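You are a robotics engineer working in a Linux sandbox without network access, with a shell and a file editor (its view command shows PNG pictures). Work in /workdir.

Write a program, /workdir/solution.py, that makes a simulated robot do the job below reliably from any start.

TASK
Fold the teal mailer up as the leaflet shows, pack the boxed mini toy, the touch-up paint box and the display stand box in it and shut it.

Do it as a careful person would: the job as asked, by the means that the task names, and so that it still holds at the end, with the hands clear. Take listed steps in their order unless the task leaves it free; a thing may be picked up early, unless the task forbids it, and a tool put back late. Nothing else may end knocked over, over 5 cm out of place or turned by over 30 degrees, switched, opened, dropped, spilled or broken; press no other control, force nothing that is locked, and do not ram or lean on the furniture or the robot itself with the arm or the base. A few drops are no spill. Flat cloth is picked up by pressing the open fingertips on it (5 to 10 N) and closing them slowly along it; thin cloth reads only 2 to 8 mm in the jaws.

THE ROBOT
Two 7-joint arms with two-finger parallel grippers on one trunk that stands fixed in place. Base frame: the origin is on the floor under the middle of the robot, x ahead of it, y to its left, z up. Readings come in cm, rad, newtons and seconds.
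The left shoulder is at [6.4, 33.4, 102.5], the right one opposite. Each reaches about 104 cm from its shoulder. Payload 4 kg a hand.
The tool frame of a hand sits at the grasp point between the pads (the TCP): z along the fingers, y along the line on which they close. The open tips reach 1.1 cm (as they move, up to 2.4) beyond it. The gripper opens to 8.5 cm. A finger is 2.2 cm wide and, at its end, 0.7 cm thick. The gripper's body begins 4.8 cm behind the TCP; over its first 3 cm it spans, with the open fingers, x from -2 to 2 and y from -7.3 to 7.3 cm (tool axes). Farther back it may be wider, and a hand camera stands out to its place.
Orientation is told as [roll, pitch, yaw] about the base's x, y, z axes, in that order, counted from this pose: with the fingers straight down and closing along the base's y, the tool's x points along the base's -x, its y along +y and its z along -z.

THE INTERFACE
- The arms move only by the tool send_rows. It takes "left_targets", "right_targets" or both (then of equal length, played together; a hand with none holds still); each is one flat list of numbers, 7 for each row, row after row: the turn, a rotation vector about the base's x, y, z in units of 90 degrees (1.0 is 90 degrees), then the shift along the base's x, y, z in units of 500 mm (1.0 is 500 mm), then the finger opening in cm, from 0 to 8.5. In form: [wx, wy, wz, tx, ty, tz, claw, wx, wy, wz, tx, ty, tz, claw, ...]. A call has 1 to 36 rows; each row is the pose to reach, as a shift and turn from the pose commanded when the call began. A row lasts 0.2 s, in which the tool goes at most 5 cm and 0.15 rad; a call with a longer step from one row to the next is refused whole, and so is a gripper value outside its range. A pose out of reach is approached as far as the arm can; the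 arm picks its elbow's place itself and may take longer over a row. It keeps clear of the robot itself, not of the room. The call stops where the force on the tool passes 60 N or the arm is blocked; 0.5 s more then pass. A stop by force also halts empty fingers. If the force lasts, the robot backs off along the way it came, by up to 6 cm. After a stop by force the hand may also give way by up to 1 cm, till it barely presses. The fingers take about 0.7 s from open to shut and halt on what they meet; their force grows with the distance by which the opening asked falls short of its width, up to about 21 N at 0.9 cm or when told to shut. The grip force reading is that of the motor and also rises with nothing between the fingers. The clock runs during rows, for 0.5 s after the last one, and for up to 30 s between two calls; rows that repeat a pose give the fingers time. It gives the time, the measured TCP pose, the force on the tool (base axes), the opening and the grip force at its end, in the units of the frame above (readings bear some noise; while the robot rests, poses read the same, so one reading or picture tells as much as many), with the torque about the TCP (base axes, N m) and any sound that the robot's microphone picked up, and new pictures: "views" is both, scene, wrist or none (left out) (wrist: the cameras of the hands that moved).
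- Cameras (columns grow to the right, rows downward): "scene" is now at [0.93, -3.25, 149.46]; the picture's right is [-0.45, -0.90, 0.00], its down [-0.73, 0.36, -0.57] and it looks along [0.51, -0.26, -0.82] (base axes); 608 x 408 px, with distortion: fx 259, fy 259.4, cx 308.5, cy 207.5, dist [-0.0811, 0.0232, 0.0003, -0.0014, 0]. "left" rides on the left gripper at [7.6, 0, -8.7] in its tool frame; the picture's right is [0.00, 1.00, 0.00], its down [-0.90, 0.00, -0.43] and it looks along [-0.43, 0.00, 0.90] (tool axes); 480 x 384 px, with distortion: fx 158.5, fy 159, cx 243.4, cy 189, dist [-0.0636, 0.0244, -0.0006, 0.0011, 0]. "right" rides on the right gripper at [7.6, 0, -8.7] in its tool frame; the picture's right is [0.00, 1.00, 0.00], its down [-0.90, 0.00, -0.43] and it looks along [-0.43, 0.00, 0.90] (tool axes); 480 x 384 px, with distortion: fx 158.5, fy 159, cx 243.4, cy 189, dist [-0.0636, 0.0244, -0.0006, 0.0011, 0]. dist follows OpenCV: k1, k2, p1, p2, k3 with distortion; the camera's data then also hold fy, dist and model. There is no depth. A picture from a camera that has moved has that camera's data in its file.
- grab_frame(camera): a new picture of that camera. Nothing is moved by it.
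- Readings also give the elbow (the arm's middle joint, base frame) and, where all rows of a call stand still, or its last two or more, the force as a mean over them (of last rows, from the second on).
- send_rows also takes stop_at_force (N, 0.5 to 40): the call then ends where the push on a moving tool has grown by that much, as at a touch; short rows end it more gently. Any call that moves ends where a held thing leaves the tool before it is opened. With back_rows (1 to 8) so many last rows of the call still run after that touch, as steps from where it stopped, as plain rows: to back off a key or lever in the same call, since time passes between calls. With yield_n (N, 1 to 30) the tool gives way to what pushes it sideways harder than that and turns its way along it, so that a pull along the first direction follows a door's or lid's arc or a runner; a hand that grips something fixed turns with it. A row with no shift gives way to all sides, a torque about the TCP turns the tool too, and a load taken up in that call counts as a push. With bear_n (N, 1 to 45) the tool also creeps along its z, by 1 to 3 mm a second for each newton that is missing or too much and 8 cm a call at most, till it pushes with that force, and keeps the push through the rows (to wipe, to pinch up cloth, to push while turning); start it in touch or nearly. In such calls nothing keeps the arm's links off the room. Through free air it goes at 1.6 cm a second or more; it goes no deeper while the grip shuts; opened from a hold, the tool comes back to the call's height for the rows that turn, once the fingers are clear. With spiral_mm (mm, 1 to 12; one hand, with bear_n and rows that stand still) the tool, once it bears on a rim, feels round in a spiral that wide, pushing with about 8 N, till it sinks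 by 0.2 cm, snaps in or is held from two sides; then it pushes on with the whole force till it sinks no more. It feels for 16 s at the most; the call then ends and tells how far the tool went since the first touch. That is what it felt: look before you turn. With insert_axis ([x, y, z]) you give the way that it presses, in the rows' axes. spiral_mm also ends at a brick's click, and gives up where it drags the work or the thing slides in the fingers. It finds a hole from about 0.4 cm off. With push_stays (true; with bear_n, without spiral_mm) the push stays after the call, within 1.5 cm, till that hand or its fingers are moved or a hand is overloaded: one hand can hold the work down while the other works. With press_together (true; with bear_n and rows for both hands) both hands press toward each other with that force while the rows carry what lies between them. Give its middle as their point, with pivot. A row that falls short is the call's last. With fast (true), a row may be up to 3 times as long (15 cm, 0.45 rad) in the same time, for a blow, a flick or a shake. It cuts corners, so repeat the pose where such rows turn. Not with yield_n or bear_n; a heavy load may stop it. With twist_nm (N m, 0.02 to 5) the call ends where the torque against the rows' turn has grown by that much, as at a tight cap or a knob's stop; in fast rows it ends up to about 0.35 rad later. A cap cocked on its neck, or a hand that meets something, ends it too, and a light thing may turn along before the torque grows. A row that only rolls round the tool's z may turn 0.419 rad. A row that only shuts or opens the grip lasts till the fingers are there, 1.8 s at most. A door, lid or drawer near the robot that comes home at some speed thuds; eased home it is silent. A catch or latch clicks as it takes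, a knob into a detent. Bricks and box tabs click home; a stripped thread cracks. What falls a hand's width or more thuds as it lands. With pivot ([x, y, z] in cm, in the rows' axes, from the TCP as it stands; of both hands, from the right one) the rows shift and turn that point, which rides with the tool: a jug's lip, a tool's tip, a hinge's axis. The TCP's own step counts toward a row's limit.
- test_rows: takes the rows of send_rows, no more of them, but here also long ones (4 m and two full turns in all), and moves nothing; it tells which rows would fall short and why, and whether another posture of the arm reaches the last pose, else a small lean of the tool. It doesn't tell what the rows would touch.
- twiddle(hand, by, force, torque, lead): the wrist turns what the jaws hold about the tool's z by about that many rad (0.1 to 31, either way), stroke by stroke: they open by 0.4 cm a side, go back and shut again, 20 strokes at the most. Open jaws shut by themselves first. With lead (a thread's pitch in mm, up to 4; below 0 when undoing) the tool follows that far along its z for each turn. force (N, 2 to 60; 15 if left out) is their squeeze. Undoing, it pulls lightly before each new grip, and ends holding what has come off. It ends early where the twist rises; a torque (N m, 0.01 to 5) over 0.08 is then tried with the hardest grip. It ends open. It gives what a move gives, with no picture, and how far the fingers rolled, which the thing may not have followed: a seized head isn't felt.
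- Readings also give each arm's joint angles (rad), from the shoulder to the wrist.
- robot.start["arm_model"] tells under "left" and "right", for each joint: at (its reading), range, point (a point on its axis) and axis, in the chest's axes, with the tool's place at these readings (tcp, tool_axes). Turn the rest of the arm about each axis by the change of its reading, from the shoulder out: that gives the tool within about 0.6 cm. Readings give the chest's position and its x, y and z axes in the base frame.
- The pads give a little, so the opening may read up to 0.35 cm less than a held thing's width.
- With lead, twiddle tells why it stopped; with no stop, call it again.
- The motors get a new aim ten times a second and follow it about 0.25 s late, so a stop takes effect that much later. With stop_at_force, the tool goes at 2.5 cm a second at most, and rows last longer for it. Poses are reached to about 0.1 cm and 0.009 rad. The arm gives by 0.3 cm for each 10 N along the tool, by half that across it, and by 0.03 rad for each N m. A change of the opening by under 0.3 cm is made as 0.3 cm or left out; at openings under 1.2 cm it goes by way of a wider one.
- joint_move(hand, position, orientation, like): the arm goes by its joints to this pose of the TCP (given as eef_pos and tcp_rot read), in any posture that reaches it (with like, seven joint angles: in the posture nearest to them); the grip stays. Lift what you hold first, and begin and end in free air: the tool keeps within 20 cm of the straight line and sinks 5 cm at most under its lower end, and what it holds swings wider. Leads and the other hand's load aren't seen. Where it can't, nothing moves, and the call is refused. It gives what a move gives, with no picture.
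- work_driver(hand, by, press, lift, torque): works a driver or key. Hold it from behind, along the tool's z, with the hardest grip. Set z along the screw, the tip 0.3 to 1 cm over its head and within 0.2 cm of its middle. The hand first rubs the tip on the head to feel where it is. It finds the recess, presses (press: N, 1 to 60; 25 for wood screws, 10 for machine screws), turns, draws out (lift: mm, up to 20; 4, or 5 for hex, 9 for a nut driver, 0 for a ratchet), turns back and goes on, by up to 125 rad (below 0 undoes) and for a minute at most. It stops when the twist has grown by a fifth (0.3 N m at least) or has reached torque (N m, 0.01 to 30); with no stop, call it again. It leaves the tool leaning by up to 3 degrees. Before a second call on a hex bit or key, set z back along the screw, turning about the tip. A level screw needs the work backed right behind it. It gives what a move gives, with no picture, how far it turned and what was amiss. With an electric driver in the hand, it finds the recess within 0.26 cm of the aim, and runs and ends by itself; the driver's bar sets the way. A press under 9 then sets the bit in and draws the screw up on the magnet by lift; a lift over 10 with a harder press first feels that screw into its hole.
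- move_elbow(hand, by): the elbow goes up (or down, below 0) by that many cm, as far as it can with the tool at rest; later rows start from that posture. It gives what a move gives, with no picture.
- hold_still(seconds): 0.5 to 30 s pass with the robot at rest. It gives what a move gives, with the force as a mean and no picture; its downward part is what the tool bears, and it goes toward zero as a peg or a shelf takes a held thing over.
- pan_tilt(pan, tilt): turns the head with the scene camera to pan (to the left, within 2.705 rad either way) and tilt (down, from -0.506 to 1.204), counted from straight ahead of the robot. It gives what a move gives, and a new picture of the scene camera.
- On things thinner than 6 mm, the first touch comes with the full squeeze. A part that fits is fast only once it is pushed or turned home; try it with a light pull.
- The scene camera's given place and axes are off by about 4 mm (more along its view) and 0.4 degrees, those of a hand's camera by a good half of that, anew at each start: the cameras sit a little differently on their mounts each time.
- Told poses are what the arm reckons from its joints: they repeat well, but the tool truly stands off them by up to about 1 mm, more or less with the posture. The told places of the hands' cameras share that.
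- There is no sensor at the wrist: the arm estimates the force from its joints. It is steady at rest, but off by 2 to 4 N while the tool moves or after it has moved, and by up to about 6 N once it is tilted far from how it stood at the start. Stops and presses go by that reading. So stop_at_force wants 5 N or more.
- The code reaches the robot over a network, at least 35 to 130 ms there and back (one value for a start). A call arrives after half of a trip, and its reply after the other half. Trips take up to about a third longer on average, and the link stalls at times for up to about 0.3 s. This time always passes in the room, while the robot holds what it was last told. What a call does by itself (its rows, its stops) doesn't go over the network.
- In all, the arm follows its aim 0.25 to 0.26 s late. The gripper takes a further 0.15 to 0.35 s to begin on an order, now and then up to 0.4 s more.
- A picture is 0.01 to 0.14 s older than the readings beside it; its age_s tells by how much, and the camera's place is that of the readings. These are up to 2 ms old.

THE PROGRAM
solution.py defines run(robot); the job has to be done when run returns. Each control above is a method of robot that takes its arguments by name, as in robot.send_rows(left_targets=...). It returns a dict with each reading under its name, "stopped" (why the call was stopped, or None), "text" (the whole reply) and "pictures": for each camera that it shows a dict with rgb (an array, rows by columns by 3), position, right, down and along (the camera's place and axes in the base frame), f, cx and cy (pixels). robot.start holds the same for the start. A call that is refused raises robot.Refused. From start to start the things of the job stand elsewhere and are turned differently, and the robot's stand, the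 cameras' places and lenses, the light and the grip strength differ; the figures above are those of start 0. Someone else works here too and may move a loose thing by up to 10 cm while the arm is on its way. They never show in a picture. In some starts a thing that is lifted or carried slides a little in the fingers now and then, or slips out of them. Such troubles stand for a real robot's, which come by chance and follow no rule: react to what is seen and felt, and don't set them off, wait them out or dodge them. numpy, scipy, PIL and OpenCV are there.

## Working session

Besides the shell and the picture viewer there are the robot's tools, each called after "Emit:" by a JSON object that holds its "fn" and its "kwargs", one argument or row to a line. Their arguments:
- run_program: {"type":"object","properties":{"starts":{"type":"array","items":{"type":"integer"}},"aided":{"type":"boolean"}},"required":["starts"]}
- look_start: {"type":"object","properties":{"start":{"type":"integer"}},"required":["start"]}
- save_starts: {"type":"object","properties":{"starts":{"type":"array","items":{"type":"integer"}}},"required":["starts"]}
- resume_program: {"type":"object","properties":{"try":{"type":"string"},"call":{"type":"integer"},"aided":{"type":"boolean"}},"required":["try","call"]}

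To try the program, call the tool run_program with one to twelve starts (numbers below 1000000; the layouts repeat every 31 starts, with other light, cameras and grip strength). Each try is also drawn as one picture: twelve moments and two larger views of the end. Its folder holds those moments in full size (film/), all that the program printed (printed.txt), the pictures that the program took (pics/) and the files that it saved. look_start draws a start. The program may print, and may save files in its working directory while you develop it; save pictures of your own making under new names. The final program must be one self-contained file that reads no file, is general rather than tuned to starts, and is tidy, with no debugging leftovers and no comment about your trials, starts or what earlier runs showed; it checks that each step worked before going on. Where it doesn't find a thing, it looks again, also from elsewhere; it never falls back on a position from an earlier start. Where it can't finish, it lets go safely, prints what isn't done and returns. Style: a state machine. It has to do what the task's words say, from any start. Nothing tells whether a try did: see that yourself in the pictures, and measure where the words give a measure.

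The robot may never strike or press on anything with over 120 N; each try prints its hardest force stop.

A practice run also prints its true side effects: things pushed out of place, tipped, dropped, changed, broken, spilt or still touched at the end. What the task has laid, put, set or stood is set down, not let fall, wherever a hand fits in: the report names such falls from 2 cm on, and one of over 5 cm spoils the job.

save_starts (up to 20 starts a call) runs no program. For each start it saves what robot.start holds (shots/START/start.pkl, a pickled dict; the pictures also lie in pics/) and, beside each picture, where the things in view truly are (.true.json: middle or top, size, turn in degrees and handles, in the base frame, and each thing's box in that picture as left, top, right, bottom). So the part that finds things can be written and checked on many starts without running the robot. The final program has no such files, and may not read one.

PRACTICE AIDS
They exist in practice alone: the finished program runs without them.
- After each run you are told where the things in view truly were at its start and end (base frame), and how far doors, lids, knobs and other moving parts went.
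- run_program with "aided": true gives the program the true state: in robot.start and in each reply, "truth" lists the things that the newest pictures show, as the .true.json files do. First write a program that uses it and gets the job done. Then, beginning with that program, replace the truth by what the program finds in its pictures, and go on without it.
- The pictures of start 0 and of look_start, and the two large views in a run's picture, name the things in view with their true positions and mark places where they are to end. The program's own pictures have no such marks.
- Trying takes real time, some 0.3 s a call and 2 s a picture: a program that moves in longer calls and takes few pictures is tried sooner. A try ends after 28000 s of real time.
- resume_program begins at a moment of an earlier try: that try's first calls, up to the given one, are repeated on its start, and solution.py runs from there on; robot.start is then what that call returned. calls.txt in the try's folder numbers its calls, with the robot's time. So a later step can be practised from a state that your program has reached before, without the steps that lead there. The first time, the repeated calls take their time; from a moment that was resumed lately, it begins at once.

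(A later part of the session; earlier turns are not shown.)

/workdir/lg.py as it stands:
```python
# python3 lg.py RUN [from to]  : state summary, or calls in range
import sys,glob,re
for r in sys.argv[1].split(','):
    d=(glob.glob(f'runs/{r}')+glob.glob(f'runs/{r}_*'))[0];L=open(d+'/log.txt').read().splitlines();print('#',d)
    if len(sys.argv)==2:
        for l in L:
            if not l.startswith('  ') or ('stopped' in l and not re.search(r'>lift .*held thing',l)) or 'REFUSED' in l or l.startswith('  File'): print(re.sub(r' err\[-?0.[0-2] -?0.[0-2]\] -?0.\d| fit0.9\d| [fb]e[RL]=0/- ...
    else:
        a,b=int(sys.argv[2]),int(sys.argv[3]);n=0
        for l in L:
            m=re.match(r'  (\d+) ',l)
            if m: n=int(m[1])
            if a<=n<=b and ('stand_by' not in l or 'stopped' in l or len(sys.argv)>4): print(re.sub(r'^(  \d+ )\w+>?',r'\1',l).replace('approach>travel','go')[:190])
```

Emit:
{"fn": "run_program", "kwargs": {
  "starts": [1,4,5,6,7,8,9,10],
  "aided": true
}}

```text
start 1: the program ran to its end; ended at 872 s after 373 calls; force stops 0; side effects: none; picture: runs/046_start1/film.png
truly, at the start (base frame, cm): teal mailer middle [53.7, 1.0, 74.1], turned -31.0 degrees; boxed mini toy middle [56.6, 34.8, 75.3], turned 51.0 degrees; teal mailer inside top [53.9, 1.4, 74.3], turned -31.0 degrees; touch-up paint box middle [81.0, 3.5, 74.9], turned 146.0 degrees; display stand box middle [86.0, -4.8, 74.8], turned 8.0 degrees; teal mailer left lid wing middle [54.1, 22.4, 74.1], turned to 0.0 degrees (shut 90.0, open 0.0); teal mailer left back ear middle [48.3, 14.9, 74.1], turned to 0.0 degrees (shut 90.0, open 0.0); teal mailer lid middle [63.1, 16.9, 74.1], turned to -0.0 degrees (shut 90.0, open 0.0); teal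 mailer back wall middle [58.4, 9.0, 74.1], turned to -0.0 degrees (shut 90.0, open 0.0); teal mailer left wall top middle [39.9, 9.2, 74.1], turned to 0.0 degrees (shut 90.0, open 0.0); teal mailer left outer wall middle [42.9, 7.4, 74.1], turned to 0.0 degrees (shut 90.0, open 0.0); teal mailer left inner wall middle [37.0, 10.9, 74.1], turned to 0.0 degrees (shut 90.0, open 0.0); teal mailer tuck flap middle [67.6, 24.4, 74.1], turned to -0.0 degrees (shut 90.0, open 0.0); teal mailer front wall middle [49.0, -6.9, 74.1], turned to 0.0 degrees (shut 90.0, open 0.0); teal mailer left front ear middle [38.9, -0.9, 74.1], turned to -0.0 degrees (shut 90.0, open 0.0); teal mailer right lid wing middle [72.2, 11.6, 74.1], turned to 0.0 degrees (shut 90.0, open 0.0)
truly, at the end (base frame, cm): teal mailer left wall top middle [52.6, 11.2, 80.4], turned to 93.6 degrees (shut 90.0, open 0.0); teal mailer right wall top middle [58.7, -5.7, 80.4], turned to 93.2 degrees (shut 90.0, open 0.0); teal mailer left outer wall middle [52.4, 11.5, 77.3], turned to 89.6 degrees (shut 90.0, open 0.0); teal mailer left lid wing middle [52.8, 10.5, 78.0], turned to 89.0 degrees (shut 90.0, open 0.0); teal mailer left inner wall middle [52.7, 10.9, 77.3], turned to 85.7 degrees (shut 90.0, open 0.0); teal mailer right outer wall middle [58.8, -6.1, 77.3], turned to 89.6 degrees (shut 90.0, open 0.0); teal mailer right lid wing middle [58.4, -5.0, 78.0], turned to 89.0 degrees (shut 90.0, open 0.0); teal mailer right inner wall middle [58.5, -5.4, 77.3], turned to 86.1 degrees (shut 90.0, open 0.0); teal mailer tuck flap middle [50.1, 0.7, 77.4], turned to 89.8 degrees (shut 90.0, open 0.0); teal mailer front wall middle [49.8, 0.6, 77.3], turned to 89.2 degrees (shut 90.0, open 0.0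); teal mailer lid middle [55.6, 2.7, 80.3], turned to 89.8 degrees (shut 90.0, open 0.0); teal mailer back wall middle [61.3, 4.8, 77.3], turned to 91.2 degrees (shut 90.0, open 0.0); mailer leaflet middle [88.2, 27.2, 88.2], turned -45.0 degrees
truly, parts that move: teal mailer left lid wing turns from 90 (shut) to 0 (open) degrees: 0 at the start, 0 to 141.6 on the way, 89 at the end; teal mailer left back ear turns from 90 (shut) to 0 (open) degrees: 0 at the start, -50.7 to 141.3 on the way, 89.5 at the end; teal mailer lid turns from 90 (shut) to 0 (open) degrees: -0 at the start, -4 to 89.8 on the way, 89.8 at the end; teal mailer back wall turns from 90 (shut) to 0 (open) degrees: -0 at the start, -0 to 154.3 on the way, 91.2 at the end; teal mailer left wall top turns from 90 (shut) to 0 (open) degrees: 0 at the start, -0.3 to 94.1 on the way, 93.6 at the end; teal mailer left outer wall turns from 90 (shut) to 0 (open) degrees: 0 at the start, 0 to 90.4 on the way, 89.6 at the end; teal mailer left inner wall turns from 90 (shut) to 0 (open) degrees: 0 at the start, 0 to 109.7 on the way, 85.7 at the end; teal mailer tuck flap turns from 90 (shut) to 0 (open) degrees: -0 at the start, -0 to 114.6 on the way, 89.8 at the end
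clear the way: the display stand box has moved
clear the way: the display stand box is not in the fingers
clear the way: the display stand box has moved
pack: the display stand box has moved
The mailer is folded, packed and shut.

start 4: the program ran to its end; ended at 797 s after 334 calls; force stops 0; side effects: order toy broken; picture: runs/046_start4/film.png
truly, at the start (base frame, cm): teal mailer middle [53.2, -8.2, 74.1], turned -42.0 degrees; boxed mini toy middle [55.3, 23.3, 75.3], turned 146.0 degrees; teal mailer inside top [53.5, -7.9, 74.3], turned -42.0 degrees; touch-up paint box middle [88.6, -17.1, 74.9], turned -111.0 degrees; display stand box middle [72.8, -29.2, 74.8], turned 90.0 degrees; teal mailer right front ear middle [55.9, -22.9, 74.1], turned to -0.0 degrees (shut 90.0, open 0.0); teal mailer front wall middle [47.0, -15.2, 74.1], turned to 0.0 degrees (shut 90.0, open 0.0); teal mailer left back ear middle [50.5, 6.4, 74.1], turned to 0.0 degrees (shut 90.0, open 0.0); teal mailer left inner wall middle [38.7, 4.7, 74.1], turned to 0.0 degrees (shut 90.0, open 0.0); teal mailer left wall top middle [41.2, 2.4, 74.1], turned to 0.0 degrees (shut 90.0, open 0.0); teal mailer left outer wall middle [43.8, 0.1, 74.1], turned to 0.0 degrees (shut 90.0, open 0.0); teal mailer left lid wing middle [57.6, 12.6, 74.1], turned to 0.0 degrees (shut 90.0, open 0.0); teal mailer right outer wall middle [62.5, -16.5, 74.1], turned to 0.0 degrees (shut 90.0, open 0.0); teal mailer right wall top middle [65.2, -18.8, 74.1], turned to 0.0 degrees (shut 90.0, open 0.0); teal mailer right inner wall middle [67.7, -21.1, 74.1], turned to 0.0 degrees (shut 90.0, open 0.0); teal mailer left front ear middle [38.3, -7.3, 74.1], turned to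 -0.0 degrees (shut 90.0, open 0.0)
truly, at the end (base frame, cm): teal mailer left wall top middle [47.9, 0.8, 80.4], turned to 93.3 degrees (shut 90.0, open 0.0); teal mailer right wall top middle [53.1, -16.5, 80.4], turned to 93.7 degrees (shut 90.0, open 0.0); teal mailer left outer wall middle [47.8, 1.1, 77.3], turned to 89.6 degrees (shut 90.0, open 0.0); teal mailer left lid wing middle [48.1, 0.1, 78.0], turned to 88.9 degrees (shut 90.0, open 0.0); teal mailer left inner wall middle [48.0, 0.4, 77.3], turned to 86.2 degrees (shut 90.0, open 0.0); teal mailer right outer wall middle [53.2, -16.8, 77.3], turned to 89.6 degrees (shut 90.0, open 0.0); teal mailer right lid wing middle [52.9, -15.7, 78.0], turned to 89.0 degrees (shut 90.0, open 0.0); teal mailer right inner wall middle [53.0, -16.1, 77.3], turned to 85.7 degrees (shut 90.0, open 0.0); teal mailer front wall middle [44.6, -9.6, 77.3], turned to 89.1 degrees (shut 90.0, open 0.0); teal mailer tuck flap middle [44.9, -9.5, 77.3], turned to 89.4 degrees (shut 90.0, open 0.0); teal mailer lid middle [50.5, -7.8, 80.3], turned to 90.2 degrees (shut 90.0, open 0.0); teal mailer back wall middle [56.3, -6.1, 77.3], turned to 91.2 degrees (shut 90.0, open 0.0); mailer leaflet middle [86.0, 14.5, 88.2], turned -45.0 degrees; door lever middle [57.3, 58.9, 102.1], turned to -0.0 degrees (shut 0.0, open 40.0)
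truly, parts that move: teal mailer right front ear turns from 90 (shut) to 0 (open) degrees: -0 at the start, -21.6 to 149.7 on the way, 89.5 at the end; teal mailer front wall turns from 90 (shut) to 0 (open) degrees: 0 at the start, 0 to 144.1 on the way, 89.1 at the end; teal mailer left back ear turns from 90 (shut) to 0 (open) degrees: 0 at the start, -51.1 to 140.1 on the way, 89.5 at the end; teal mailer left inner wall turns from 90 (shut) to 0 (open) degrees: 0 at the start, 0 to 110.3 on the way, 86.2 at the end; teal mailer left wall top turns from 90 (shut) to 0 (open) degrees: 0 at the start, -0.3 to 94.1 on the way, 93.3 at the end; teal mailer left outer wall turns from 90 (shut) to 0 (open) degrees: 0 at the start, 0 to 90.4 on the way, 89.6 at the end; teal mailer left lid wing turns from 90 (shut) to 0 (open) degrees: 0 at the start, 0 to 144.5 on the way, 88.9 at the end; teal mailer right outer wall turns from 90 (shut) to 0 (open) degrees: 0 at the start, -0.1 to 90.3 on the way, 89.6 at the end
The mailer is folded, packed and shut.

start 5: the program ran to its end; ended at 1031 s after 431 calls; force stops 0; side effects: order toy broken; order stand broken; picture: runs/046_start5/film.png
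truly, at the start (base frame, cm): teal mailer middle [57.5, -13.7, 74.1], turned -84.0 degrees; boxed mini toy middle [67.0, 12.6, 75.3], turned -14.0 degrees; teal mailer inside top [57.9, -13.7, 74.3], turned -84.0 degrees; touch-up paint box middle [86.7, -25.9, 74.9], turned -122.0 degrees; display stand box middle [96.4, -22.0, 74.8], turned 49.0 degrees; teal mailer right inner wall middle [59.6, -33.0, 74.1], turned to 0.0 degrees (shut 90.0, open 0.0); teal mailer right wall top middle [59.3, -29.6, 74.1], turned to 0.0 degrees (shut 90.0, open 0.0); teal mailer right front ear middle [49.7, -26.4, 74.1], turned to -0.0 degrees (shut 90.0, open 0.0); teal mailer right outer wall middle [58.9, -26.2, 74.1], turned to 0.0 degrees (shut 90.0, open 0.0); teal mailer left inner wall middle [55.4, 5.6, 74.1], turned to 0.0 degrees (shut 90.0, open 0.0); teal mailer left front ear middle [47.2, -3.0, 74.1], turned to -0.0 degrees (shut 90.0, open 0.0); teal mailer left wall top middle [55.8, 2.2, 74.1], turned to 0.0 degrees (shut 90.0, open 0.0); teal mailer right back ear middle [67.9, -24.4, 74.1], turned to 0.0 degrees (shut 90.0, open 0.0); teal mailer left outer wall middle [56.2, -1.3, 74.1], turned to 0.0 degrees (shut 90.0, open 0.0); teal mailer front wall middle [48.3, -14.7, 74.1], turned to 0.0 degrees (shut 90.0, open 0.0); teal mailer left back ear middle [65.4, -1.1, 74.1], turned to 0.0 degrees (shut 90.0, open 0.0)
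truly, at the end (base frame, cm): teal mailer left wall top middle [51.4, -2.8, 80.4], turned to 91.3 degrees (shut 90.0, open 0.0); teal mailer right wall top middle [56.3, -20.2, 80.5], turned to 85.4 degrees (shut 90.0, open 0.0); teal mailer left outer wall middle [51.3, -2.5, 77.3], turned to 89.6 degrees (shut 90.0, open 0.0); teal mailer left lid wing middle [51.6, -3.6, 77.9], turned to 89.0 degrees (shut 90.0, open 0.0); teal mailer left inner wall middle [51.5, -3.2, 77.3], turned to 88.0 degrees (shut 90.0, open 0.0); teal mailer right outer wall middle [56.4, -20.5, 77.3], turned to 89.6 degrees (shut 90.0, open 0.0); teal mailer right lid wing middle [56.1, -19.4, 77.9], turned to 89.0 degrees (shut 90.0, open 0.0); teal mailer right inner wall middle [56.2, -19.8, 77.4], turned to 93.9 degrees (shut 90.0, open 0.0); teal mailer front wall middle [47.9, -13.2, 77.3], turned to 89.2 degrees (shut 90.0, open 0.0); teal mailer lid middle [53.9, -11.5, 80.3], turned to 90.7 degrees (shut 90.0, open 0.0); teal mailer back wall middle [59.7, -9.8, 77.3], turned to 91.2 degrees (shut 90.0, open 0.0); mailer leaflet middle [87.2, 14.4, 88.2], turned -45.0 degrees; light switch rocker middle [87.2, 23.6, 119.3], turned to 7.0 degrees (shut -7.0, open 7.0)
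truly, parts that move: teal mailer right inner wall turns from 90 (shut) to 0 (open) degrees: 0 at the start, 0 to 103.3 on the way, 93.9 at the end; teal mailer right wall top turns from 90 (shut) to 0 (open) degrees: 0 at the start, -0.4 to 85.5 on the way, 85.4 at the end; teal mailer right front ear turns from 90 (shut) to 0 (open) degrees: -0 at the start, -20.3 to 147.2 on the way, 89.5 at the end; teal mailer right outer wall turns from 90 (shut) to 0 (open) degrees: 0 at the start, -0.3 to 90.4 on the way, 89.6 at the end; teal mailer left inner wall turns from 90 (shut) to 0 (open) degrees: 0 at the start, 0 to 109.7 on the way, 88 at the end; teal mailer left front ear turns from 90 (shut) to 0 (open) degrees: -0 at the start, -20.3 to 144.6 on the way, 89.5 at the end; teal mailer left wall top turns from 90 (shut) to 0 (open) degrees: 0 at the start, -0.3 to 92.3 on the way, 91.3 at the end; teal mailer right back ear turns from 90 (shut) to 0 (open) degrees: 0 at the start, -48.5 to 142.5 on the way, 89.5 at the end
clear the way: the display stand box has moved
The mailer is folded, packed and shut.

start 6: the program ran to its end; ended at 1068 s after 444 calls; force stops 0; side effects: none; picture: runs/046_start6/film.png
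truly, at the start (base frame, cm): teal mailer middle [60.9, -17.1, 74.1], turned -38.0 degrees; boxed mini toy middle [54.0, 12.5, 75.3], turned -81.0 degrees; teal mailer inside top [61.2, -16.7, 74.3], turned -38.0 degrees; touch-up paint box middle [96.1, -20.8, 74.9], turned -56.0 degrees; display stand box middle [92.9, -13.5, 74.8], turned 95.0 degrees; teal mailer left lid wing middle [64.1, 4.0, 74.1], turned to 0.0 degrees (shut 90.0, open 0.0); teal mailer left back ear middle [57.3, -2.6, 74.1], turned to 0.0 degrees (shut 90.0, open 0.0); teal mailer left inner wall middle [45.6, -5.1, 74.1], turned to 0.0 degrees (shut 90.0, open 0.0); teal mailer front wall middle [55.2, -24.4, 74.1], turned to 0.0 degrees (shut 90.0, open 0.0); teal mailer left front ear middle [46.0, -17.1, 74.1], turned to -0.0 degrees (shut 90.0, open 0.0); teal mailer left wall top middle [48.3, -7.2, 74.1], turned to 0.0 degrees (shut 90.0, open 0.0); teal mailer left outer wall middle [51.1, -9.4, 74.1], turned to 0.0 degrees (shut 90.0, open 0.0); teal mailer right front ear middle [64.5, -31.5, 74.1], turned to -0.0 degrees (shut 90.0, open 0.0); teal mailer lid middle [72.3, -2.5, 74.1], turned to -0.0 degrees (shut 90.0, open 0.0); teal mailer tuck flap middle [77.7, 4.4, 74.1], turned to -0.0 degrees (shut 90.0, open 0.0); teal mailer back wall middle [66.7, -9.7, 74.1], turned to -0.0 degrees (shut 90.0, open 0.0)
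truly, at the end (base frame, cm): teal mailer middle [54.0, -12.3, 74.1], turned -72.0 degrees; boxed mini toy middle [59.4, 17.0, 75.3], turned -107.0 degrees; teal mailer inside top [54.4, -12.2, 74.3], turned -72.0 degrees; touch-up paint box middle [76.4, -42.4, 74.9], turned -62.0 degrees; display stand box middle [83.6, -35.4, 74.8], turned 124.0 degrees; teal mailer left lid wing middle [57.9, 0.0, 86.5], turned to 1.2 degrees (shut 90.0, open 0.0); teal mailer left inner wall middle [49.6, 1.4, 78.7], turned to 64.3 degrees (shut 90.0, open 0.0); teal mailer left wall top middle [49.3, 2.6, 75.7], turned to 41.5 degrees (shut 90.0, open 0.0); teal mailer left back ear middle [54.8, -2.3, 77.5], turned to 82.7 degrees (shut 90.0, open 0.0); teal mailer right front ear middle [53.3, -22.3, 77.4], turned to 84.9 degrees (shut 90.0, open 0.0); teal mailer tuck flap middle [62.0, -9.8, 95.1], turned to -0.0 degrees (shut 90.0, open 0.0); teal mailer left outer wall middle [50.2, -0.5, 74.8], turned to 11.8 degrees (shut 90.0, open 0.0); teal mailer lid middle [61.1, -10.1, 86.4], turned to 1.1 degrees (shut 90.0, open 0.0); teal mailer left front ear middle [47.7, -4.8, 77.4], turned to 86.8 degrees (shut 90.0, open 0.0); teal mailer right inner wall middle [59.9, -30.8, 74.4], turned to 1.0 degrees (shut 90.0, open 0.0); teal mailer right wall top middle [58.9, -27.6, 74.2], turned to 1.2 degrees (shut 90.0, open 0.0)
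truly, parts that move: teal mailer left lid wing turns from 90 (shut) to 0 (open) degrees: 0 at the start, 0 to 6.7 on the way, 1.2 at the end; teal mailer left back ear turns from 90 (shut) to 0 (open) degrees: 0 at the start, -32.1 to 143.1 on the way, 82.7 at the end; teal mailer left inner wall turns from 90 (shut) to 0 (open) degrees: 0 at the start, 0 to 111.6 on the way, 64.3 at the end; teal mailer front wall turns from 90 (shut) to 0 (open) degrees: 0 at the start, 0 to 143.6 on the way, 84.9 at the end; teal mailer left front ear turns from 90 (shut) to 0 (open) degrees: -0 at the start, -20.1 to 149.5 on the way, 86.8 at the end; teal mailer left wall top turns from 90 (shut) to 0 (open) degrees: 0 at the start, -0.3 to 74.9 on the way, 41.5 at the end; teal mailer left outer wall turns from 90 (shut) to 0 (open) degrees: 0 at the start, 0 to 90.1 on the way, 11.8 at the end; teal mailer right front ear turns from 90 (shut) to 0 (open) degrees: -0 at the start, -20.1 to 147.3 on the way, 84.9 at the end
clear the way: the item has slipped out of the fingers
Not done: side walls, pack, lid place, wings, flap, shut

start 7: the program ran to its end; ended at 1055 s after 421 calls; force stops 0; side effects: none; picture: runs/046_start7/film.png
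truly, at the start (base frame, cm): teal mailer middle [59.1, -10.2, 74.1], turned -62.0 degrees; boxed mini toy middle [60.8, 14.9, 75.3], turned 159.0 degrees; teal mailer inside top [59.4, -10.0, 74.3], turned -62.0 degrees; touch-up paint box middle [80.3, -30.1, 74.9], turned -22.0 degrees; display stand box middle [97.4, -11.8, 74.8], turned 93.0 degrees; teal mailer right front ear middle [56.5, -24.9, 74.1], turned to -0.0 degrees (shut 90.0, open 0.0); teal mailer front wall middle [50.9, -14.6, 74.1], turned to 0.0 degrees (shut 90.0, open 0.0); teal mailer right outer wall middle [65.0, -21.2, 74.1], turned to 0.0 degrees (shut 90.0, open 0.0); teal mailer right wall top middle [66.6, -24.3, 74.1], turned to 0.0 degrees (shut 90.0, open 0.0); teal mailer right inner wall middle [68.2, -27.3, 74.1], turned to 0.0 degrees (shut 90.0, open 0.0); teal mailer left front ear middle [45.4, -4.2, 74.1], turned to -0.0 degrees (shut 90.0, open 0.0); teal mailer left inner wall middle [49.9, 6.9, 74.1], turned to 0.0 degrees (shut 90.0, open 0.0); teal mailer left wall top middle [51.5, 3.9, 74.1], turned to 0.0 degrees (shut 90.0, open 0.0); teal mailer right back ear middle [72.7, -16.2, 74.1], turned to 0.0 degrees (shut 90.0, open 0.0); teal mailer left outer wall middle [53.2, 0.8, 74.1], turned to 0.0 degrees (shut 90.0, open 0.0); teal mailer back wall middle [67.3, -5.8, 74.1], turned to -0.0 degrees (shut 90.0, open 0.0)
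truly, at the end (base frame, cm): teal mailer middle [53.8, -7.6, 74.1], turned -69.0 degrees; boxed mini toy middle [63.9, 20.0, 75.3], turned -103.0 degrees; teal mailer inside top [54.2, -7.4, 74.3], turned -69.0 degrees; touch-up paint box middle [80.3, -30.1, 74.9], turned -22.0 degrees; display stand box middle [35.6, 2.8, 74.8], turned 176.0 degrees; teal mailer left lid wing middle [57.4, 5.0, 86.4], turned to 1.2 degrees (shut 90.0, open 0.0); teal mailer left inner wall middle [48.7, 6.0, 78.7], turned to 70.1 degrees (shut 90.0, open 0.0); teal mailer left wall top middle [48.3, 7.1, 75.7], turned to 35.5 degrees (shut 90.0, open 0.0); teal mailer left back ear middle [54.2, 2.5, 77.5], turned to 82.8 degrees (shut 90.0, open 0.0); teal mailer right front ear middle [53.6, -17.5, 77.4], turned to 85.8 degrees (shut 90.0, open 0.0); teal mailer left outer wall middle [49.4, 4.1, 74.8], turned to 12.2 degrees (shut 90.0, open 0.0); teal mailer tuck flap middle [62.2, -4.4, 95.0], turned to 0.0 degrees (shut 90.0, open 0.0); teal mailer lid middle [61.2, -4.8, 86.3], turned to 1.0 degrees (shut 90.0, open 0.0); teal mailer left front ear middle [47.1, -0.3, 77.4], turned to 86.5 degrees (shut 90.0, open 0.0); teal mailer right inner wall middle [60.6, -25.8, 74.4], turned to 1.0 degrees (shut 90.0, open 0.0); teal mailer right wall top middle [59.4, -22.5, 74.2], turned to 1.2 degrees (shut 90.0, open 0.0)
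truly, parts that move: teal mailer right front ear turns from 90 (shut) to 0 (open) degrees: -0 at the start, -18.9 to 148.2 on the way, 85.8 at the end; teal mailer front wall turns from 90 (shut) to 0 (open) degrees: 0 at the start, 0 to 143.2 on the way, 84.7 at the end; teal mailer right outer wall turns from 90 (shut) to 0 (open) degrees: 0 at the start, 0 to 4.4 on the way, 0.7 at the end; teal mailer right wall top turns from 90 (shut) to 0 (open) degrees: 0 at the start, -0.3 to 1.3 on the way, 1.2 at the end; teal mailer right inner wall turns from 90 (shut) to 0 (open) degrees: 0 at the start, 0 to 1.2 on the way, 1 at the end; teal mailer left front ear turns from 90 (shut) to 0 (open) degrees: -0 at the start, -18.9 to 148.8 on the way, 86.5 at the end; teal mailer left inner wall turns from 90 (shut) to 0 (open) degrees: 0 at the start, 0 to 120.1 on the way, 70.1 at the end; teal mailer left wall top turns from 90 (shut) to 0 (open) degrees: 0 at the start, -0.3 to 65.1 on the way, 35.5 at the end
Not done: side walls, pack, lid place, wings, flap, shut

start 8: the program ran to its end; ended at 835 s after 338 calls; force stops 0; side effects: none; picture: runs/046_start8/film.png
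truly, at the start (base frame, cm): teal mailer middle [55.3, -8.6, 74.1], turned -75.0 degrees; boxed mini toy middle [57.7, 24.3, 75.3], turned 82.0 degrees; teal mailer inside top [55.7, -8.5, 74.3], turned -75.0 degrees; touch-up paint box middle [89.9, -12.0, 74.9], turned -131.0 degrees; display stand box middle [94.2, -0.7, 74.8], turned -158.0 degrees; teal mailer right front ear middle [49.5, -22.4, 74.1], turned to -0.0 degrees (shut 90.0, open 0.0); teal mailer right outer wall middle [58.5, -20.7, 74.1], turned to 0.0 degrees (shut 90.0, open 0.0); teal mailer right wall top middle [59.4, -24.1, 74.1], turned to 0.0 degrees (shut 90.0, open 0.0); teal mailer left inner wall middle [50.2, 10.1, 74.1], turned to 0.0 degrees (shut 90.0, open 0.0); teal mailer right inner wall middle [60.3, -27.4, 74.1], turned to 0.0 degrees (shut 90.0, open 0.0); teal mailer front wall middle [46.3, -11.0, 74.1], turned to 0.0 degrees (shut 90.0, open 0.0); teal mailer left wall top middle [51.1, 6.8, 74.1], turned to 0.0 degrees (shut 90.0, open 0.0); teal mailer left outer wall middle [52.0, 3.4, 74.1], turned to 0.0 degrees (shut 90.0, open 0.0); teal mailer left back ear middle [61.1, 5.1, 74.1], turned to 0.0 degrees (shut 90.0, open 0.0); teal mailer right back ear middle [67.2, -17.6, 74.1], turned to 0.0 degrees (shut 90.0, open 0.0); teal mailer left front ear middle [43.4, 0.3, 74.1], turned to -0.0 degrees (shut 90.0, open 0.0)
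truly, at the end (base frame, cm): teal mailer left wall top middle [50.9, 4.5, 80.4], turned to 92.9 degrees (shut 90.0, open 0.0); teal mailer right wall top middle [58.2, -12.1, 80.4], turned to 93.5 degrees (shut 90.0, open 0.0); teal mailer left outer wall middle [50.8, 4.8, 77.3], turned to 89.6 degrees (shut 90.0, open 0.0); teal mailer left lid wing middle [51.2, 3.7, 78.1], turned to 89.0 degrees (shut 90.0, open 0.0); teal mailer left inner wall middle [51.1, 4.1, 77.3], turned to 86.5 degrees (shut 90.0, open 0.0); teal mailer right lid wing middle [57.8, -11.4, 78.1], turned to 89.0 degrees (shut 90.0, open 0.0); teal mailer right outer wall middle [58.3, -12.4, 77.3], turned to 89.6 degrees (shut 90.0, open 0.0); teal mailer right inner wall middle [58.0, -11.7, 77.3], turned to 85.8 degrees (shut 90.0, open 0.0); teal mailer tuck flap middle [49.1, -6.2, 77.6], turned to 90.4 degrees (shut 90.0, open 0.0); teal mailer front wall middle [48.9, -6.3, 77.3], turned to 89.1 degrees (shut 90.0, open 0.0); teal mailer lid middle [54.6, -3.8, 80.4], turned to 89.2 degrees (shut 90.0, open 0.0); teal mailer back wall middle [60.1, -1.4, 77.3], turned to 91.2 degrees (shut 90.0, open 0.0); mailer leaflet middle [82.5, 25.1, 88.2], turned -45.0 degrees; light switch rocker middle [83.7, 34.2, 119.3], turned to 7.0 degrees (shut -7.0, open 7.0)
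truly, parts that move: teal mailer right front ear turns from 90 (shut) to 0 (open) degrees: -0 at the start, -20.3 to 148.2 on the way, 89.5 at the end; teal mailer right outer wall turns from 90 (shut) to 0 (open) degrees: 0 at the start, 0 to 90 on the way, 89.6 at the end; teal mailer right wall top turns from 90 (shut) to 0 (open) degrees: 0 at the start, -0.4 to 97.8 on the way, 93.5 at the end; teal mailer left inner wall turns from 90 (shut) to 0 (open) degrees: 0 at the start, 0 to 108.8 on the way, 86.5 at the end; teal mailer right inner wall turns from 90 (shut) to 0 (open) degrees: 0 at the start, 0 to 104.8 on the way, 85.8 at the end; teal mailer front wall turns from 90 (shut) to 0 (open) degrees: 0 at the start, 0 to 143.7 on the way, 89.1 at the end; teal mailer left wall top turns from 90 (shut) to 0 (open) degrees: 0 at the start, -0.3 to 94 on the way, 92.9 at the end; teal mailer left outer wall turns from 90 (shut) to 0 (open) degrees: 0 at the start, 0 to 90.4 on the way, 89.6 at the end
The mailer is folded, packed and shut.

start 9: the program ran to its end; ended at 938 s after 399 calls; force stops 0; side effects: none; picture: runs/046_start9/film.png
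truly, at the start (base frame, cm): teal mailer middle [51.8, -0.6, 74.1], turned -40.0 degrees; boxed mini toy middle [47.3, 25.4, 75.3], turned 137.0 degrees; teal mailer inside top [52.0, -0.3, 74.3], turned -40.0 degrees; touch-up paint box middle [75.6, -5.6, 74.9], turned -156.0 degrees; display stand box middle [78.2, -15.9, 74.8], turned -1.0 degrees; teal mailer left back ear middle [48.6, 14.0, 74.1], turned to 0.0 degrees (shut 90.0, open 0.0); teal mailer left lid wing middle [55.6, 20.4, 74.1], turned to 0.0 degrees (shut 90.0, open 0.0); teal mailer back wall middle [57.7, 6.6, 74.1], turned to -0.0 degrees (shut 90.0, open 0.0); teal mailer lid middle [63.6, 13.6, 74.1], turned to -0.0 degrees (shut 90.0, open 0.0); teal mailer left outer wall middle [42.2, 7.4, 74.1], turned to 0.0 degrees (shut 90.0, open 0.0); teal mailer left wall top middle [39.5, 9.7, 74.1], turned to 0.0 degrees (shut 90.0, open 0.0); teal mailer left inner wall middle [36.9, 11.9, 74.1], turned to 0.0 degrees (shut 90.0, open 0.0); teal mailer tuck flap middle [69.2, 20.3, 74.1], turned to -0.0 degrees (shut 90.0, open 0.0); teal mailer right front ear middle [54.9, -15.1, 74.1], turned to -0.0 degrees (shut 90.0, open 0.0); mailer leaflet middle [82.5, 25.1, 88.2], turned -45.0 degrees; teal mailer left front ear middle [36.9, -0.1, 74.1], turned to -0.0 degrees (shut 90.0, open 0.0)
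truly, at the end (base frame, cm): teal mailer middle [54.6, -4.5, 74.1], turned -72.0 degrees; boxed mini toy middle [51.0, 14.4, 75.3], turned 119.0 degrees; teal mailer inside top [54.9, -4.4, 74.3], turned -72.0 degrees; touch-up paint box middle [75.6, -5.6, 74.9], turned -156.0 degrees; display stand box middle [78.0, -16.6, 74.8], turned -22.0 degrees; teal mailer left lid wing middle [58.5, 7.8, 86.5], turned to 1.3 degrees (shut 90.0, open 0.0); teal mailer left inner wall middle [50.1, 9.2, 78.7], turned to 68.8 degrees (shut 90.0, open 0.0); teal mailer left wall top middle [49.7, 10.4, 75.7], turned to 37.4 degrees (shut 90.0, open 0.0); teal mailer left back ear middle [55.3, 5.6, 77.5], turned to 82.1 degrees (shut 90.0, open 0.0); teal mailer right front ear middle [53.9, -14.3, 77.4], turned to 88.1 degrees (shut 90.0, open 0.0); teal mailer left outer wall middle [50.7, 7.3, 74.8], turned to 12.0 degrees (shut 90.0, open 0.0); teal mailer right inner wall middle [60.6, -23.0, 74.4], turned to 0.9 degrees (shut 90.0, open 0.0); teal mailer left front ear middle [48.2, 3.0, 77.4], turned to 86.7 degrees (shut 90.0, open 0.0); teal mailer right wall top middle [59.5, -19.7, 74.2], turned to 1.1 degrees (shut 90.0, open 0.0); teal mailer tuck flap middle [62.7, -1.9, 95.1], turned to -0.0 degrees (shut 90.0, open 0.0); teal mailer right lid wing middle [65.1, -12.2, 86.5], turned to 0.0 degrees (shut 90.0, open 0.0)
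truly, parts that move: teal mailer left back ear turns from 90 (shut) to 0 (open) degrees: 0 at the start, -31.1 to 142.1 on the way, 82.1 at the end; teal mailer left lid wing turns from 90 (shut) to 0 (open) degrees: 0 at the start, 0 to 6.5 on the way, 1.3 at the end; teal mailer back wall turns from 90 (shut) to 0 (open) degrees: -0 at the start, -0 to 149.1 on the way, 82.6 at the end; teal mailer lid turns from 90 (shut) to 0 (open) degrees: -0 at the start, -0 to 5.5 on the way, 1 at the end; teal mailer left outer wall turns from 90 (shut) to 0 (open) degrees: 0 at the start, 0 to 90.2 on the way, 12 at the end; teal mailer left wall top turns from 90 (shut) to 0 (open) degrees: 0 at the start, -0.3 to 68.4 on the way, 37.4 at the end; teal mailer left inner wall turns from 90 (shut) to 0 (open) degrees: 0 at the start, 0 to 117.6 on the way, 68.8 at the end; teal mailer tuck flap turns from 90 (shut) to 0 (open) degrees: -0 at the start, -0 to -0 on the way, -0 at the end
Not done: side walls, pack, lid place, wings, flap, shut

start 10: the program ran to its end; ended at 681 s after 326 calls; force stops 0; side effects: none; picture: runs/046_start10/film.png
truly, at the start (base frame, cm): teal mailer middle [54.9, 7.8, 74.1], turned -102.0 degrees; boxed mini toy middle [79.4, 29.3, 75.3], turned 50.0 degrees; teal mailer inside top [55.3, 7.7, 74.3], turned -102.0 degrees; touch-up paint box middle [67.3, -20.1, 74.9], turned -54.0 degrees; display stand box middle [77.9, -20.0, 74.8], turned 131.0 degrees; teal mailer right inner wall middle [50.8, -11.2, 74.1], turned to 0.0 degrees (shut 90.0, open 0.0); teal mailer right wall top middle [51.5, -7.8, 74.1], turned to 0.0 degrees (shut 90.0, open 0.0); teal mailer left inner wall middle [59.0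, 26.8, 74.1], turned to 0.0 degrees (shut 90.0, open 0.0); teal mailer right outer wall middle [52.3, -4.4, 74.1], turned to 0.0 degrees (shut 90.0, open 0.0); teal mailer left wall top middle [58.3, 23.4, 74.1], turned to 0.0 degrees (shut 90.0, open 0.0); teal mailer right back ear middle [61.4, -5.6, 74.1], turned to 0.0 degrees (shut 90.0, open 0.0); teal mailer left front ear middle [48.4, 21.2, 74.1], turned to -0.0 degrees (shut 90.0, open 0.0); teal mailer left outer wall middle [57.5, 20.0, 74.1], turned to 0.0 degrees (shut 90.0, open 0.0); teal mailer right front ear middle [43.5, -1.8, 74.1], turned to -0.0 degrees (shut 90.0, open 0.0); teal mailer left back ear middle [66.3, 17.3, 74.1], turned to 0.0 degrees (shut 90.0, open 0.0); teal mailer right lid wing middle [70.8, -6.4, 74.1], turned to 0.0 degrees (shut 90.0, open 0.0)
truly, at the end (base frame, cm): teal mailer middle [52.7, 2.7, 74.1], turned -108.0 degrees; boxed mini toy middle [79.4, 29.3, 75.3], turned 50.0 degrees; teal mailer inside top [53.1, 2.6, 74.3], turned -108.0 degrees; touch-up paint box middle [67.3, -20.1, 74.9], turned -54.0 degrees; display stand box middle [77.9, -20.0, 74.8], turned 131.0 degrees; teal mailer right lid wing middle [55.8, -9.4, 86.5], turned to 1.5 degrees (shut 90.0, open 0.0); teal mailer left inner wall middle [57.1, 16.3, 79.0], turned to 65.9 degrees (shut 90.0, open 0.0); teal mailer right inner wall middle [46.8, -15.8, 74.3], turned to 0.8 degrees (shut 90.0, open 0.0); teal mailer right back ear middle [53.2, -7.3, 77.3], turned to 81.1 degrees (shut 90.0, open 0.0); teal mailer right wall top middle [47.8, -12.5, 74.2], turned to 0.8 degrees (shut 90.0, open 0.0); teal mailer left front ear middle [52.0, 12.6, 77.4], turned to 85.4 degrees (shut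 90.0, open 0.0); teal mailer left wall top middle [57.5, 17.6, 76.1], turned to 38.2 degrees (shut 90.0, open 0.0); teal mailer right outer wall middle [48.9, -9.2, 74.2], turned to 0.0 degrees (shut 90.0, open 0.0); teal mailer left lid wing middle [62.3, 10.7, 86.5], turned to 0.2 degrees (shut 90.0, open 0.0); teal mailer right front ear middle [46.4, -4.9, 77.4], turned to 86.2 degrees (shut 90.0, open 0.0); teal mailer tuck flap middle [59.5, 0.5, 95.2], turned to -0.0 degrees (shut 90.0, open 0.0)
truly, parts that move: teal mailer right inner wall turns from 90 (shut) to 0 (open) degrees: 0 at the start, 0 to 1.2 on the way, 0.8 at the end; teal mailer right wall top turns from 90 (shut) to 0 (open) degrees: 0 at the start, -0.3 to 1.2 on the way, 0.8 at the end; teal mailer left inner wall turns from 90 (shut) to 0 (open) degrees: 0 at the start, 0 to 115.8 on the way, 65.9 at the end; teal mailer right outer wall turns from 90 (shut) to 0 (open) degrees: 0 at the start, 0 to 4.4 on the way, 0 at the end; teal mailer left wall top turns from 90 (shut) to 0 (open) degrees: 0 at the start, -0.3 to 70.4 on the way, 38.2 at the end; teal mailer right back ear turns from 90 (shut) to 0 (open) degrees: 0 at the start, -30.9 to 140.5 on the way, 81.1 at the end; teal mailer left front ear turns from 90 (shut) to 0 (open) degrees: -0 at the start, -22.3 to 146.7 on the way, 85.4 at the end; teal mailer left outer wall turns from 90 (shut) to 0 (open) degrees: 0 at the start, -0.1 to 90 on the way, 15.1 at the end
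side walls: a hand fell short of its goal
side walls: the mailer has moved
side walls: the mailer has moved
side walls: a hand fell short of its goal
side walls: a hand fell short of its goal
side walls: a hand fell short of its goal
Not done: side walls, pack, lid place, wings, flap, shut
```

```bash
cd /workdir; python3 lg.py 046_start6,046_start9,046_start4
```

```text
# runs/046_start6
== survey 0-8 M(61.0 -17.1 -38) mini[-0.0 0.1]-3 paint[1.0 -0.5]-2 stand[0.3 -0.3]2
== clear the way 8-21 M(61.0 -17.0 -38) paint[1.1 -0.4]-2 stand[0.4 -0.2]1 mini[-0.0 -0.1]-1
== clear the way 21-34 M(61.0 -17.0 -38) paint[1.1 -0.4]-2 mini[0.1 -0.1]0 stand[0.7 -0.4]-1
  40 clear_the_way>park>carry>travel r18 p[28.7 3.8 4.3] F[-1 1 -2] w2.72 stopped in row 9 (right hand): the held thing left the tool
!! clear the way 41 Trouble('the item has slipped out of the fingers')
== clear the way 34-41 M(61.0 -17.0 -38) mini[0.1 -0.1]0 stand[0.7 -0.4]-1
== clear the way 48-64 M(61.0 -17.1 -38) mini[0.0 -0.1]0 stand[0.7 -0.3]-9 paint[0.7 -0.5]2
== overhang 64-75 M(56.3 -22.4 -34)
== overhang 75-85 M(55.3 -23.6 -33)
== back crease 85-102 M(55.1 -23.4 -33) back=29/30
== front wall 102-116 M(55.1 -23.4 -32) front=88/84 back=29/29
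== work place 116-131 M(54.4 -12.0 -77) front=86/84 back=29/29
== back wall 131-146 M(53.8 -12.2 -75) front=86 back=88/87
== ears 146-165 M(54.1 -12.2 -75) front=77/76 back=80/78 feR=103/85 beR=93/81
== ears 165-184 M(54.0 -12.2 -75) front=79/77 back=79/77 feR=103/85 beR=93/81 feL=88/87 beL=92/83
  215 side_walls>lock l3 p[-8.6 1.0 8.4] F[-2 1 -1] w0.00 stopped in row 3 (left hand): the held thing left the tool
== side walls 184-241 M(54.0 -12.3 -74) front=87/85 back=85/84 feR=103/85 beL=92/83 oL=12/13 tL=17/38 iL=89/64
== side walls 241-275 M(54.0 -12.3 -74) front=89/85 back=84/82 feR=103/85 beR=93/81 beL=92/83 oL=12/13 tL=21/42 iL=88/64
== side walls 275-308 M(54.1 -12.3 -74) front=88/85 back=85/83 feR=103/85 beL=92/83 oL=10/12 tL=25/42 iL=84/64
== side walls 308-343 M(54.0 -12.4 -73) front=88/85 back=84/82 feR=103/85 beR=93/81 beL=92/83 oL=11/12 tL=26/42 iL=83/64
== side walls 343-376 M(54.0 -12.4 -73) front=88/85 back=85/84 feR=103/85 beL=92/83 oL=10/12 tL=21/42 iL=88/64
== side walls 376-411 M(54.0 -12.4 -72) front=88/85 back=84/83 feR=103/85 beR=93/81 beL=92/83 oL=10/12 tL=23/42 iL=86/64
== side walls 411-444 M(54.1 -12.4 -72) front=88/85 back=85/83 feR=103/85 beL=92/83 oL=11/12 tL=21/42 iL=88/64
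real 1730 s
# runs/046_start9
== survey 0-8 M(51.8 -0.6 -40) mini[-0.1 -0.1]1 paint[0.2 -0.1]3 stand[0.3 -0.1]5
== clear the way 8-21 M(51.8 -0.5 -40) mini[-0.2 -0.1]1 paint[0.2 -0.1]3 stand[0.4 -0.1]-4
== overhang 21-32 M(50.5 -9.1 -34)
== overhang 32-42 M(49.6 -10.1 -33)
== back crease 42-59 M(49.4 -10.0 -33) back=30/30
== front wall 59-73 M(49.4 -9.9 -33) front=87/85 back=30/30
== work place 73-86 M(54.6 -4.5 -77) front=86/85 back=30/29
== back wall 86-101 M(54.0 -4.8 -76) front=86/85 back=88/86
== ears 101-120 M(54.6 -4.4 -74) front=75/73 back=80/78 feR=104/88 beR=90/81
== ears 120-139 M(54.6 -4.4 -74) front=77/75 back=80 feR=104/88 beR=90/81 feL=89/87 beL=90/82
  170 side_walls>lock l3 p[-8.5 1.0 8.5] F[-1 -1 -1] w0.00 stopped in row 3 (left hand): the held thing left the tool
== side walls 139-196 M(54.6 -4.5 -74) front=86/84 back=86/85 feR=104/88 oL=14/13 tL=12/33 iL=91/69
== side walls 196-231 M(54.5 -4.6 -73) front=88/85 back=84/83 feR=104/88 beR=90/81 oL=13/12 tL=20/37 iL=88/69
== side walls 231-264 M(54.6 -4.6 -73) front=88/85 back=85/83 feR=104/88 oL=11/12 tL=19/37 iL=90/69
== side walls 264-299 M(54.6 -4.7 -73) front=88/85 back=85/83 feR=104/88 beR=90/81 oL=11/12 tL=18/37 iL=90/69
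== side walls 299-332 M(54.7 -4.6 -72) front=88/85 back=84/83 feR=104/88 oL=12/12 tL=20/37 iL=88/69
== side walls 332-366 M(54.7 -4.6 -72) front=88/85 back=83/82 feR=104/88 beR=90/81 oL=11/12 tL=19/38 iL=89/69
== side walls 366-399 M(54.7 -4.6 -72) front=88/85 back=84/83 feR=104/88 oL=13/12 tL=21/37 iL=87/69
real 1516 s
# runs/046_start4
== survey 0-8 M(53.1 -8.2 -41) mini[-0.4 -0.1]0 paint[0.7 0.1]-1 stand[0.3 0.0]-1
== clear the way 8-21 M(53.2 -8.2 -41) mini[-0.5 -0.1]2 stand[0.3 -0.0]0 paint[0.7 -0.2]2
== overhang 21-32 M(50.1 -15.1 -35)
== overhang 32-42 M(48.9 -16.4 -34)
== back crease 42-59 M(48.7 -16.2 -34) back=29/29
== front wall 59-73 M(48.8 -16.2 -33) front=87/85 back=29/29
== work place 73-87 M(51.0 -8.3 -78) front=86/85 back=29/29
== back wall 87-102 M(50.9 -8.3 -78) front=82/81 back=91/90
== ears 102-121 M(51.0 -8.3 -77) front=79/76 back=82/81 feR=100/87 beR=88/82
== ears 121-140 M(50.9 -8.3 -77) front=79/76 back=80/79 feR=100/87 feL=87/86 beL=92/81
  164 side_walls>grip l5 p[-9.1 -0.0 2.1] F[2 1 2] w0.92 stopped in row 1 (left hand): the held thing left the tool
== side walls 140-180 M(50.8 -8.3 -77) err[-0.0 -0.1] 1.2 front=94/90 back=89/88 feR=100/87 wL=0/10
== side walls 180-208 M(50.7 -8.2 -76) err[-0.0 0.1] 1.3 front=92/90 back=90/89 wL=0/10
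== pack 208-226 M(50.7 -8.2 -76) err[0.0 0.1] 1.2 lid=-0/1 wL=0/10 mini[-0.3 -0.0]-1 paint[0.2 0.2]-1 stand@[4.8 0.5 1.1]7
== pack 226-245 M(50.6 -8.2 -76) err[0.0 0.0] 1.2 lid=-0/1 wL=0/10 mini[-0.4 -0.1]0 stand@[4.8 0.5 1.1]7 paint@[-4.9 0.0 1.2]-1
== pack 245-261 M(50.7 -8.1 -76) err[-0.1 0.1] 1.2 lid=-0/1 wL=0/10 paint@[-5.4 0.0 1.2]-1 stand@[4.9 0.5 1.1]7 mini@[-0.1 0.6 1.6]2
== pack 261-265 M(50.7 -8.1 -76) err[-0.1 0.1] 1.2 lid=0/1 wL=0/10 mini@[-0.1 0.6 1.6]2 paint@[-5.4 0.0 1.2]-1 stand@[4.9 0.5 1.1]7
== wings 265-280 M(50.7 -8.0 -74) err[-0.0 0.1] 1.7 lid=-2/-1 wR=86/83 wL=0/10
== wings 280-295 M(50.6 -7.9 -73) lid=-2/-1 wL=92/84
== flap 295-314 M(50.6 -7.8 -73) lid=-1/0 flap=49/51
== shut 314-334 M(50.4 -7.9 -73) lid=90/90 flap=90/89
real 1371 s
```

```bash
cd /workdir && python3 lg.py 046_start4 245 262; ls runs/046_start4; head -c 1500 runs/046_start4/calls.txt; python3 lg.py 046_start5 | grep -n "pack\|clear"
```

```text
# runs/046_start4
  245 lift r3 p[-1.2 0.6 10.0] F[-1 2 -1] w0.00
== pack 226-245 t572 M(50.6 -8.2 -76) err[0.0 0.0] 1.2 fit0.98 lid=-0/1 wL=0/10 mini[-0.4 -0.1]0 stand@[4.8 0.5 1.1]7 paint@[-4.9 0.0 1.2]-1
  250 pick>travel l12 p[-30.4 12.9 6.5] F[1 0 1] w7.68
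  252 pick l7 p[-29.8 12.3 1.2] F[-1 -0 2] w7.68
  253 pick>grip l7 p[-29.8 12.4 1.4] F[-0 -1 2] w3.72 heard: crack
  254 pick l4 p[-29.8 12.4 4.6] F[2 -0 -0] w3.72
  255 carry>travel l29 p[-16.0 -1.0 4.7] F[-0 1 0] w3.72
  257  l14 p[0.0 0.1 4.1] F[1 1 0] w3.72
  258 put_down l5 p[0.1 0.1 1.7] F[0 1 3] w3.72
  259 put_down>grip l5 p[0.0 0.1 1.5] F[-0 -0 4] w4.64
  260 put_down l4 p[0.0 0.1 4.5] F[2 -0 -0] w4.64
  261 lift l2 p[-0.0 0.1 10.1] F[1 0 -0] w4.64
== pack 245-261 t606 M(50.7 -8.1 -76) err[-0.1 0.1] 1.2 fit0.98 lid=-0/1 wL=0/10 paint@[-5.4 0.0 1.2]-1 stand@[4.9 0.5 1.1]7 mini@[-0.1 0.6 1.6]2
== pack 261-265 t613 M(50.7 -8.1 -76) err[-0.1 0.1] 1.2 fit0.98 lid=0/1 wL=0/10 mini@[-0.1 0.6 1.6]2 paint@[-5.4 0.0 1.2]-1 stand@[4.9 0.5 1.1]7
calls.txt
ckpt.pkl
film
film.png
joints.pkl
log.txt
pics
printed.txt
solution.py
1 0.1 s grab_frame
2 0.3 s grab_frame
3 0.4 s grab_frame
4 6.7 s send_rows
5 11.8 s send_rows
6 11.9 s grab_frame
7 12.0 s grab_frame
8 12.1 s grab_frame
9 22.7 s send_rows
10 22.8 s grab_frame
11 26.6 s send_rows
12 28.6 s send_rows
13 30.0 s send_rows
14 32.2 s send_rows
15 34.1 s send_rows
16 36.0 s send_rows
17 37.4 s send_rows
18 42.6 s send_rows
19 42.8 s grab_frame
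20 42.9 s grab_frame
21 43.0 s grab_frame
22 49.1 s send_rows
23 49.2 s grab_frame
24 51.0 s send_rows
25 52.0 s send_rows
26 55.6 s send_rows
27 56.6 s send_rows
28 60.7 s send_rows
29 62.4 s send_rows
30 62.5 s grab_frame
31 62.6 s grab_frame
32 62.7 s grab_frame
33 66.7 s send_rows
34 66.8 s grab_frame
35 68.4 s send_rows
36 69.4 s send_rows
37 70.8 s send_rows
38 71.8 s send_rows
39 75.5 s send_rows
40 75.6 s grab_frame
41 75.8 s grab_frame
42 75.9 s grab_frame
43 83.3 s send_rows
44 83.5 s grab_frame
45 85.2 s send_rows
46 86.5 s send_rows
47 91.5 s send_rows
48 96.9 s send_rows
49 101.5 s hold_still
50 105.7 s send_rows
51 106.9 s send_rows
52 113.5 s send_rows
53 116.0 s send_rows
54 117.0 s send_rows
55 120.9 s send_rows
56 127.4 s send_rows
57 127.5 s grab_frame
58 127.7 s grab_frame
59 127.8 s grab_frame
60 131.7 s send_rows
61 131.8 s grab_frame
62 133.4 s send_rows
63 134.8 s send_rows
64 139.2 s send_rows
65 144.7 s send_rows
66 152.2 s hold_still
67 155.2 s send_rows
68 156.4 s send_rows
69 159.1 s send_rows
70 162.2 s send_rows
71 162.3 s grab_frame
72 162.4 s grab_frame
73 162.5 s grab_frame
3:!! clear the way 11 Trouble('the display stand box has moved')
4:== clear the way 9-11 M(57.6 -13.6 -84) mini[0.1 0.1]-4 paint[0.2 0.0]2 stand[0.0 -0.1]-1
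5:== clear the way 18-31 M(57.6 -13.6 -84) mini[0.1 0.1]-2 paint[0.2 0.0]2 stand[0.3 -0.0]7
19:== pack 305-323 M(53.7 -11.1 -75) err[-0.4 -0.0] -1.3 lid=0/1 wL=0/10 mini[-0.1 0.0]-3 paint[0.1 0.2]-2 stand@[4.2 0.4 1.1]6
20:  336 pack>put_down r5 p[-2.1 0.0 1.1] F[1 1 -1] w3.46 stopped in row 5 (right hand): the force on the tool changed by as much as was asked
21:== pack 323-342 M(53.7 -11.2 -75) err[-0.1 -0.1] -1.2 lid=-0/1 wL=0/10 mini[-0.2 0.0]-1 stand@[4.2 0.4 1.1]6 paint@[-5.3 0.4 1.2]-2
22:== pack 342-358 M(53.6 -11.1 -75) err[-0.2 -0.1] -1.4 lid=0/1 wL=0/10 paint@[-5.7 0.5 1.2]-4 stand@[4.5 0.4 1.1]6 mini@[-0.3 -0.6 1.6]-2
23:== pack 358-362 M(53.7 -11.2 -75) err[-0.1 -0.1] -1.1 lid=0/1 wL=0/10 mini@[-0.3 -0.6 1.6]-2 paint@[-5.7 0.5 1.2]-4 stand@[4.5 0.4 1.1]6
```

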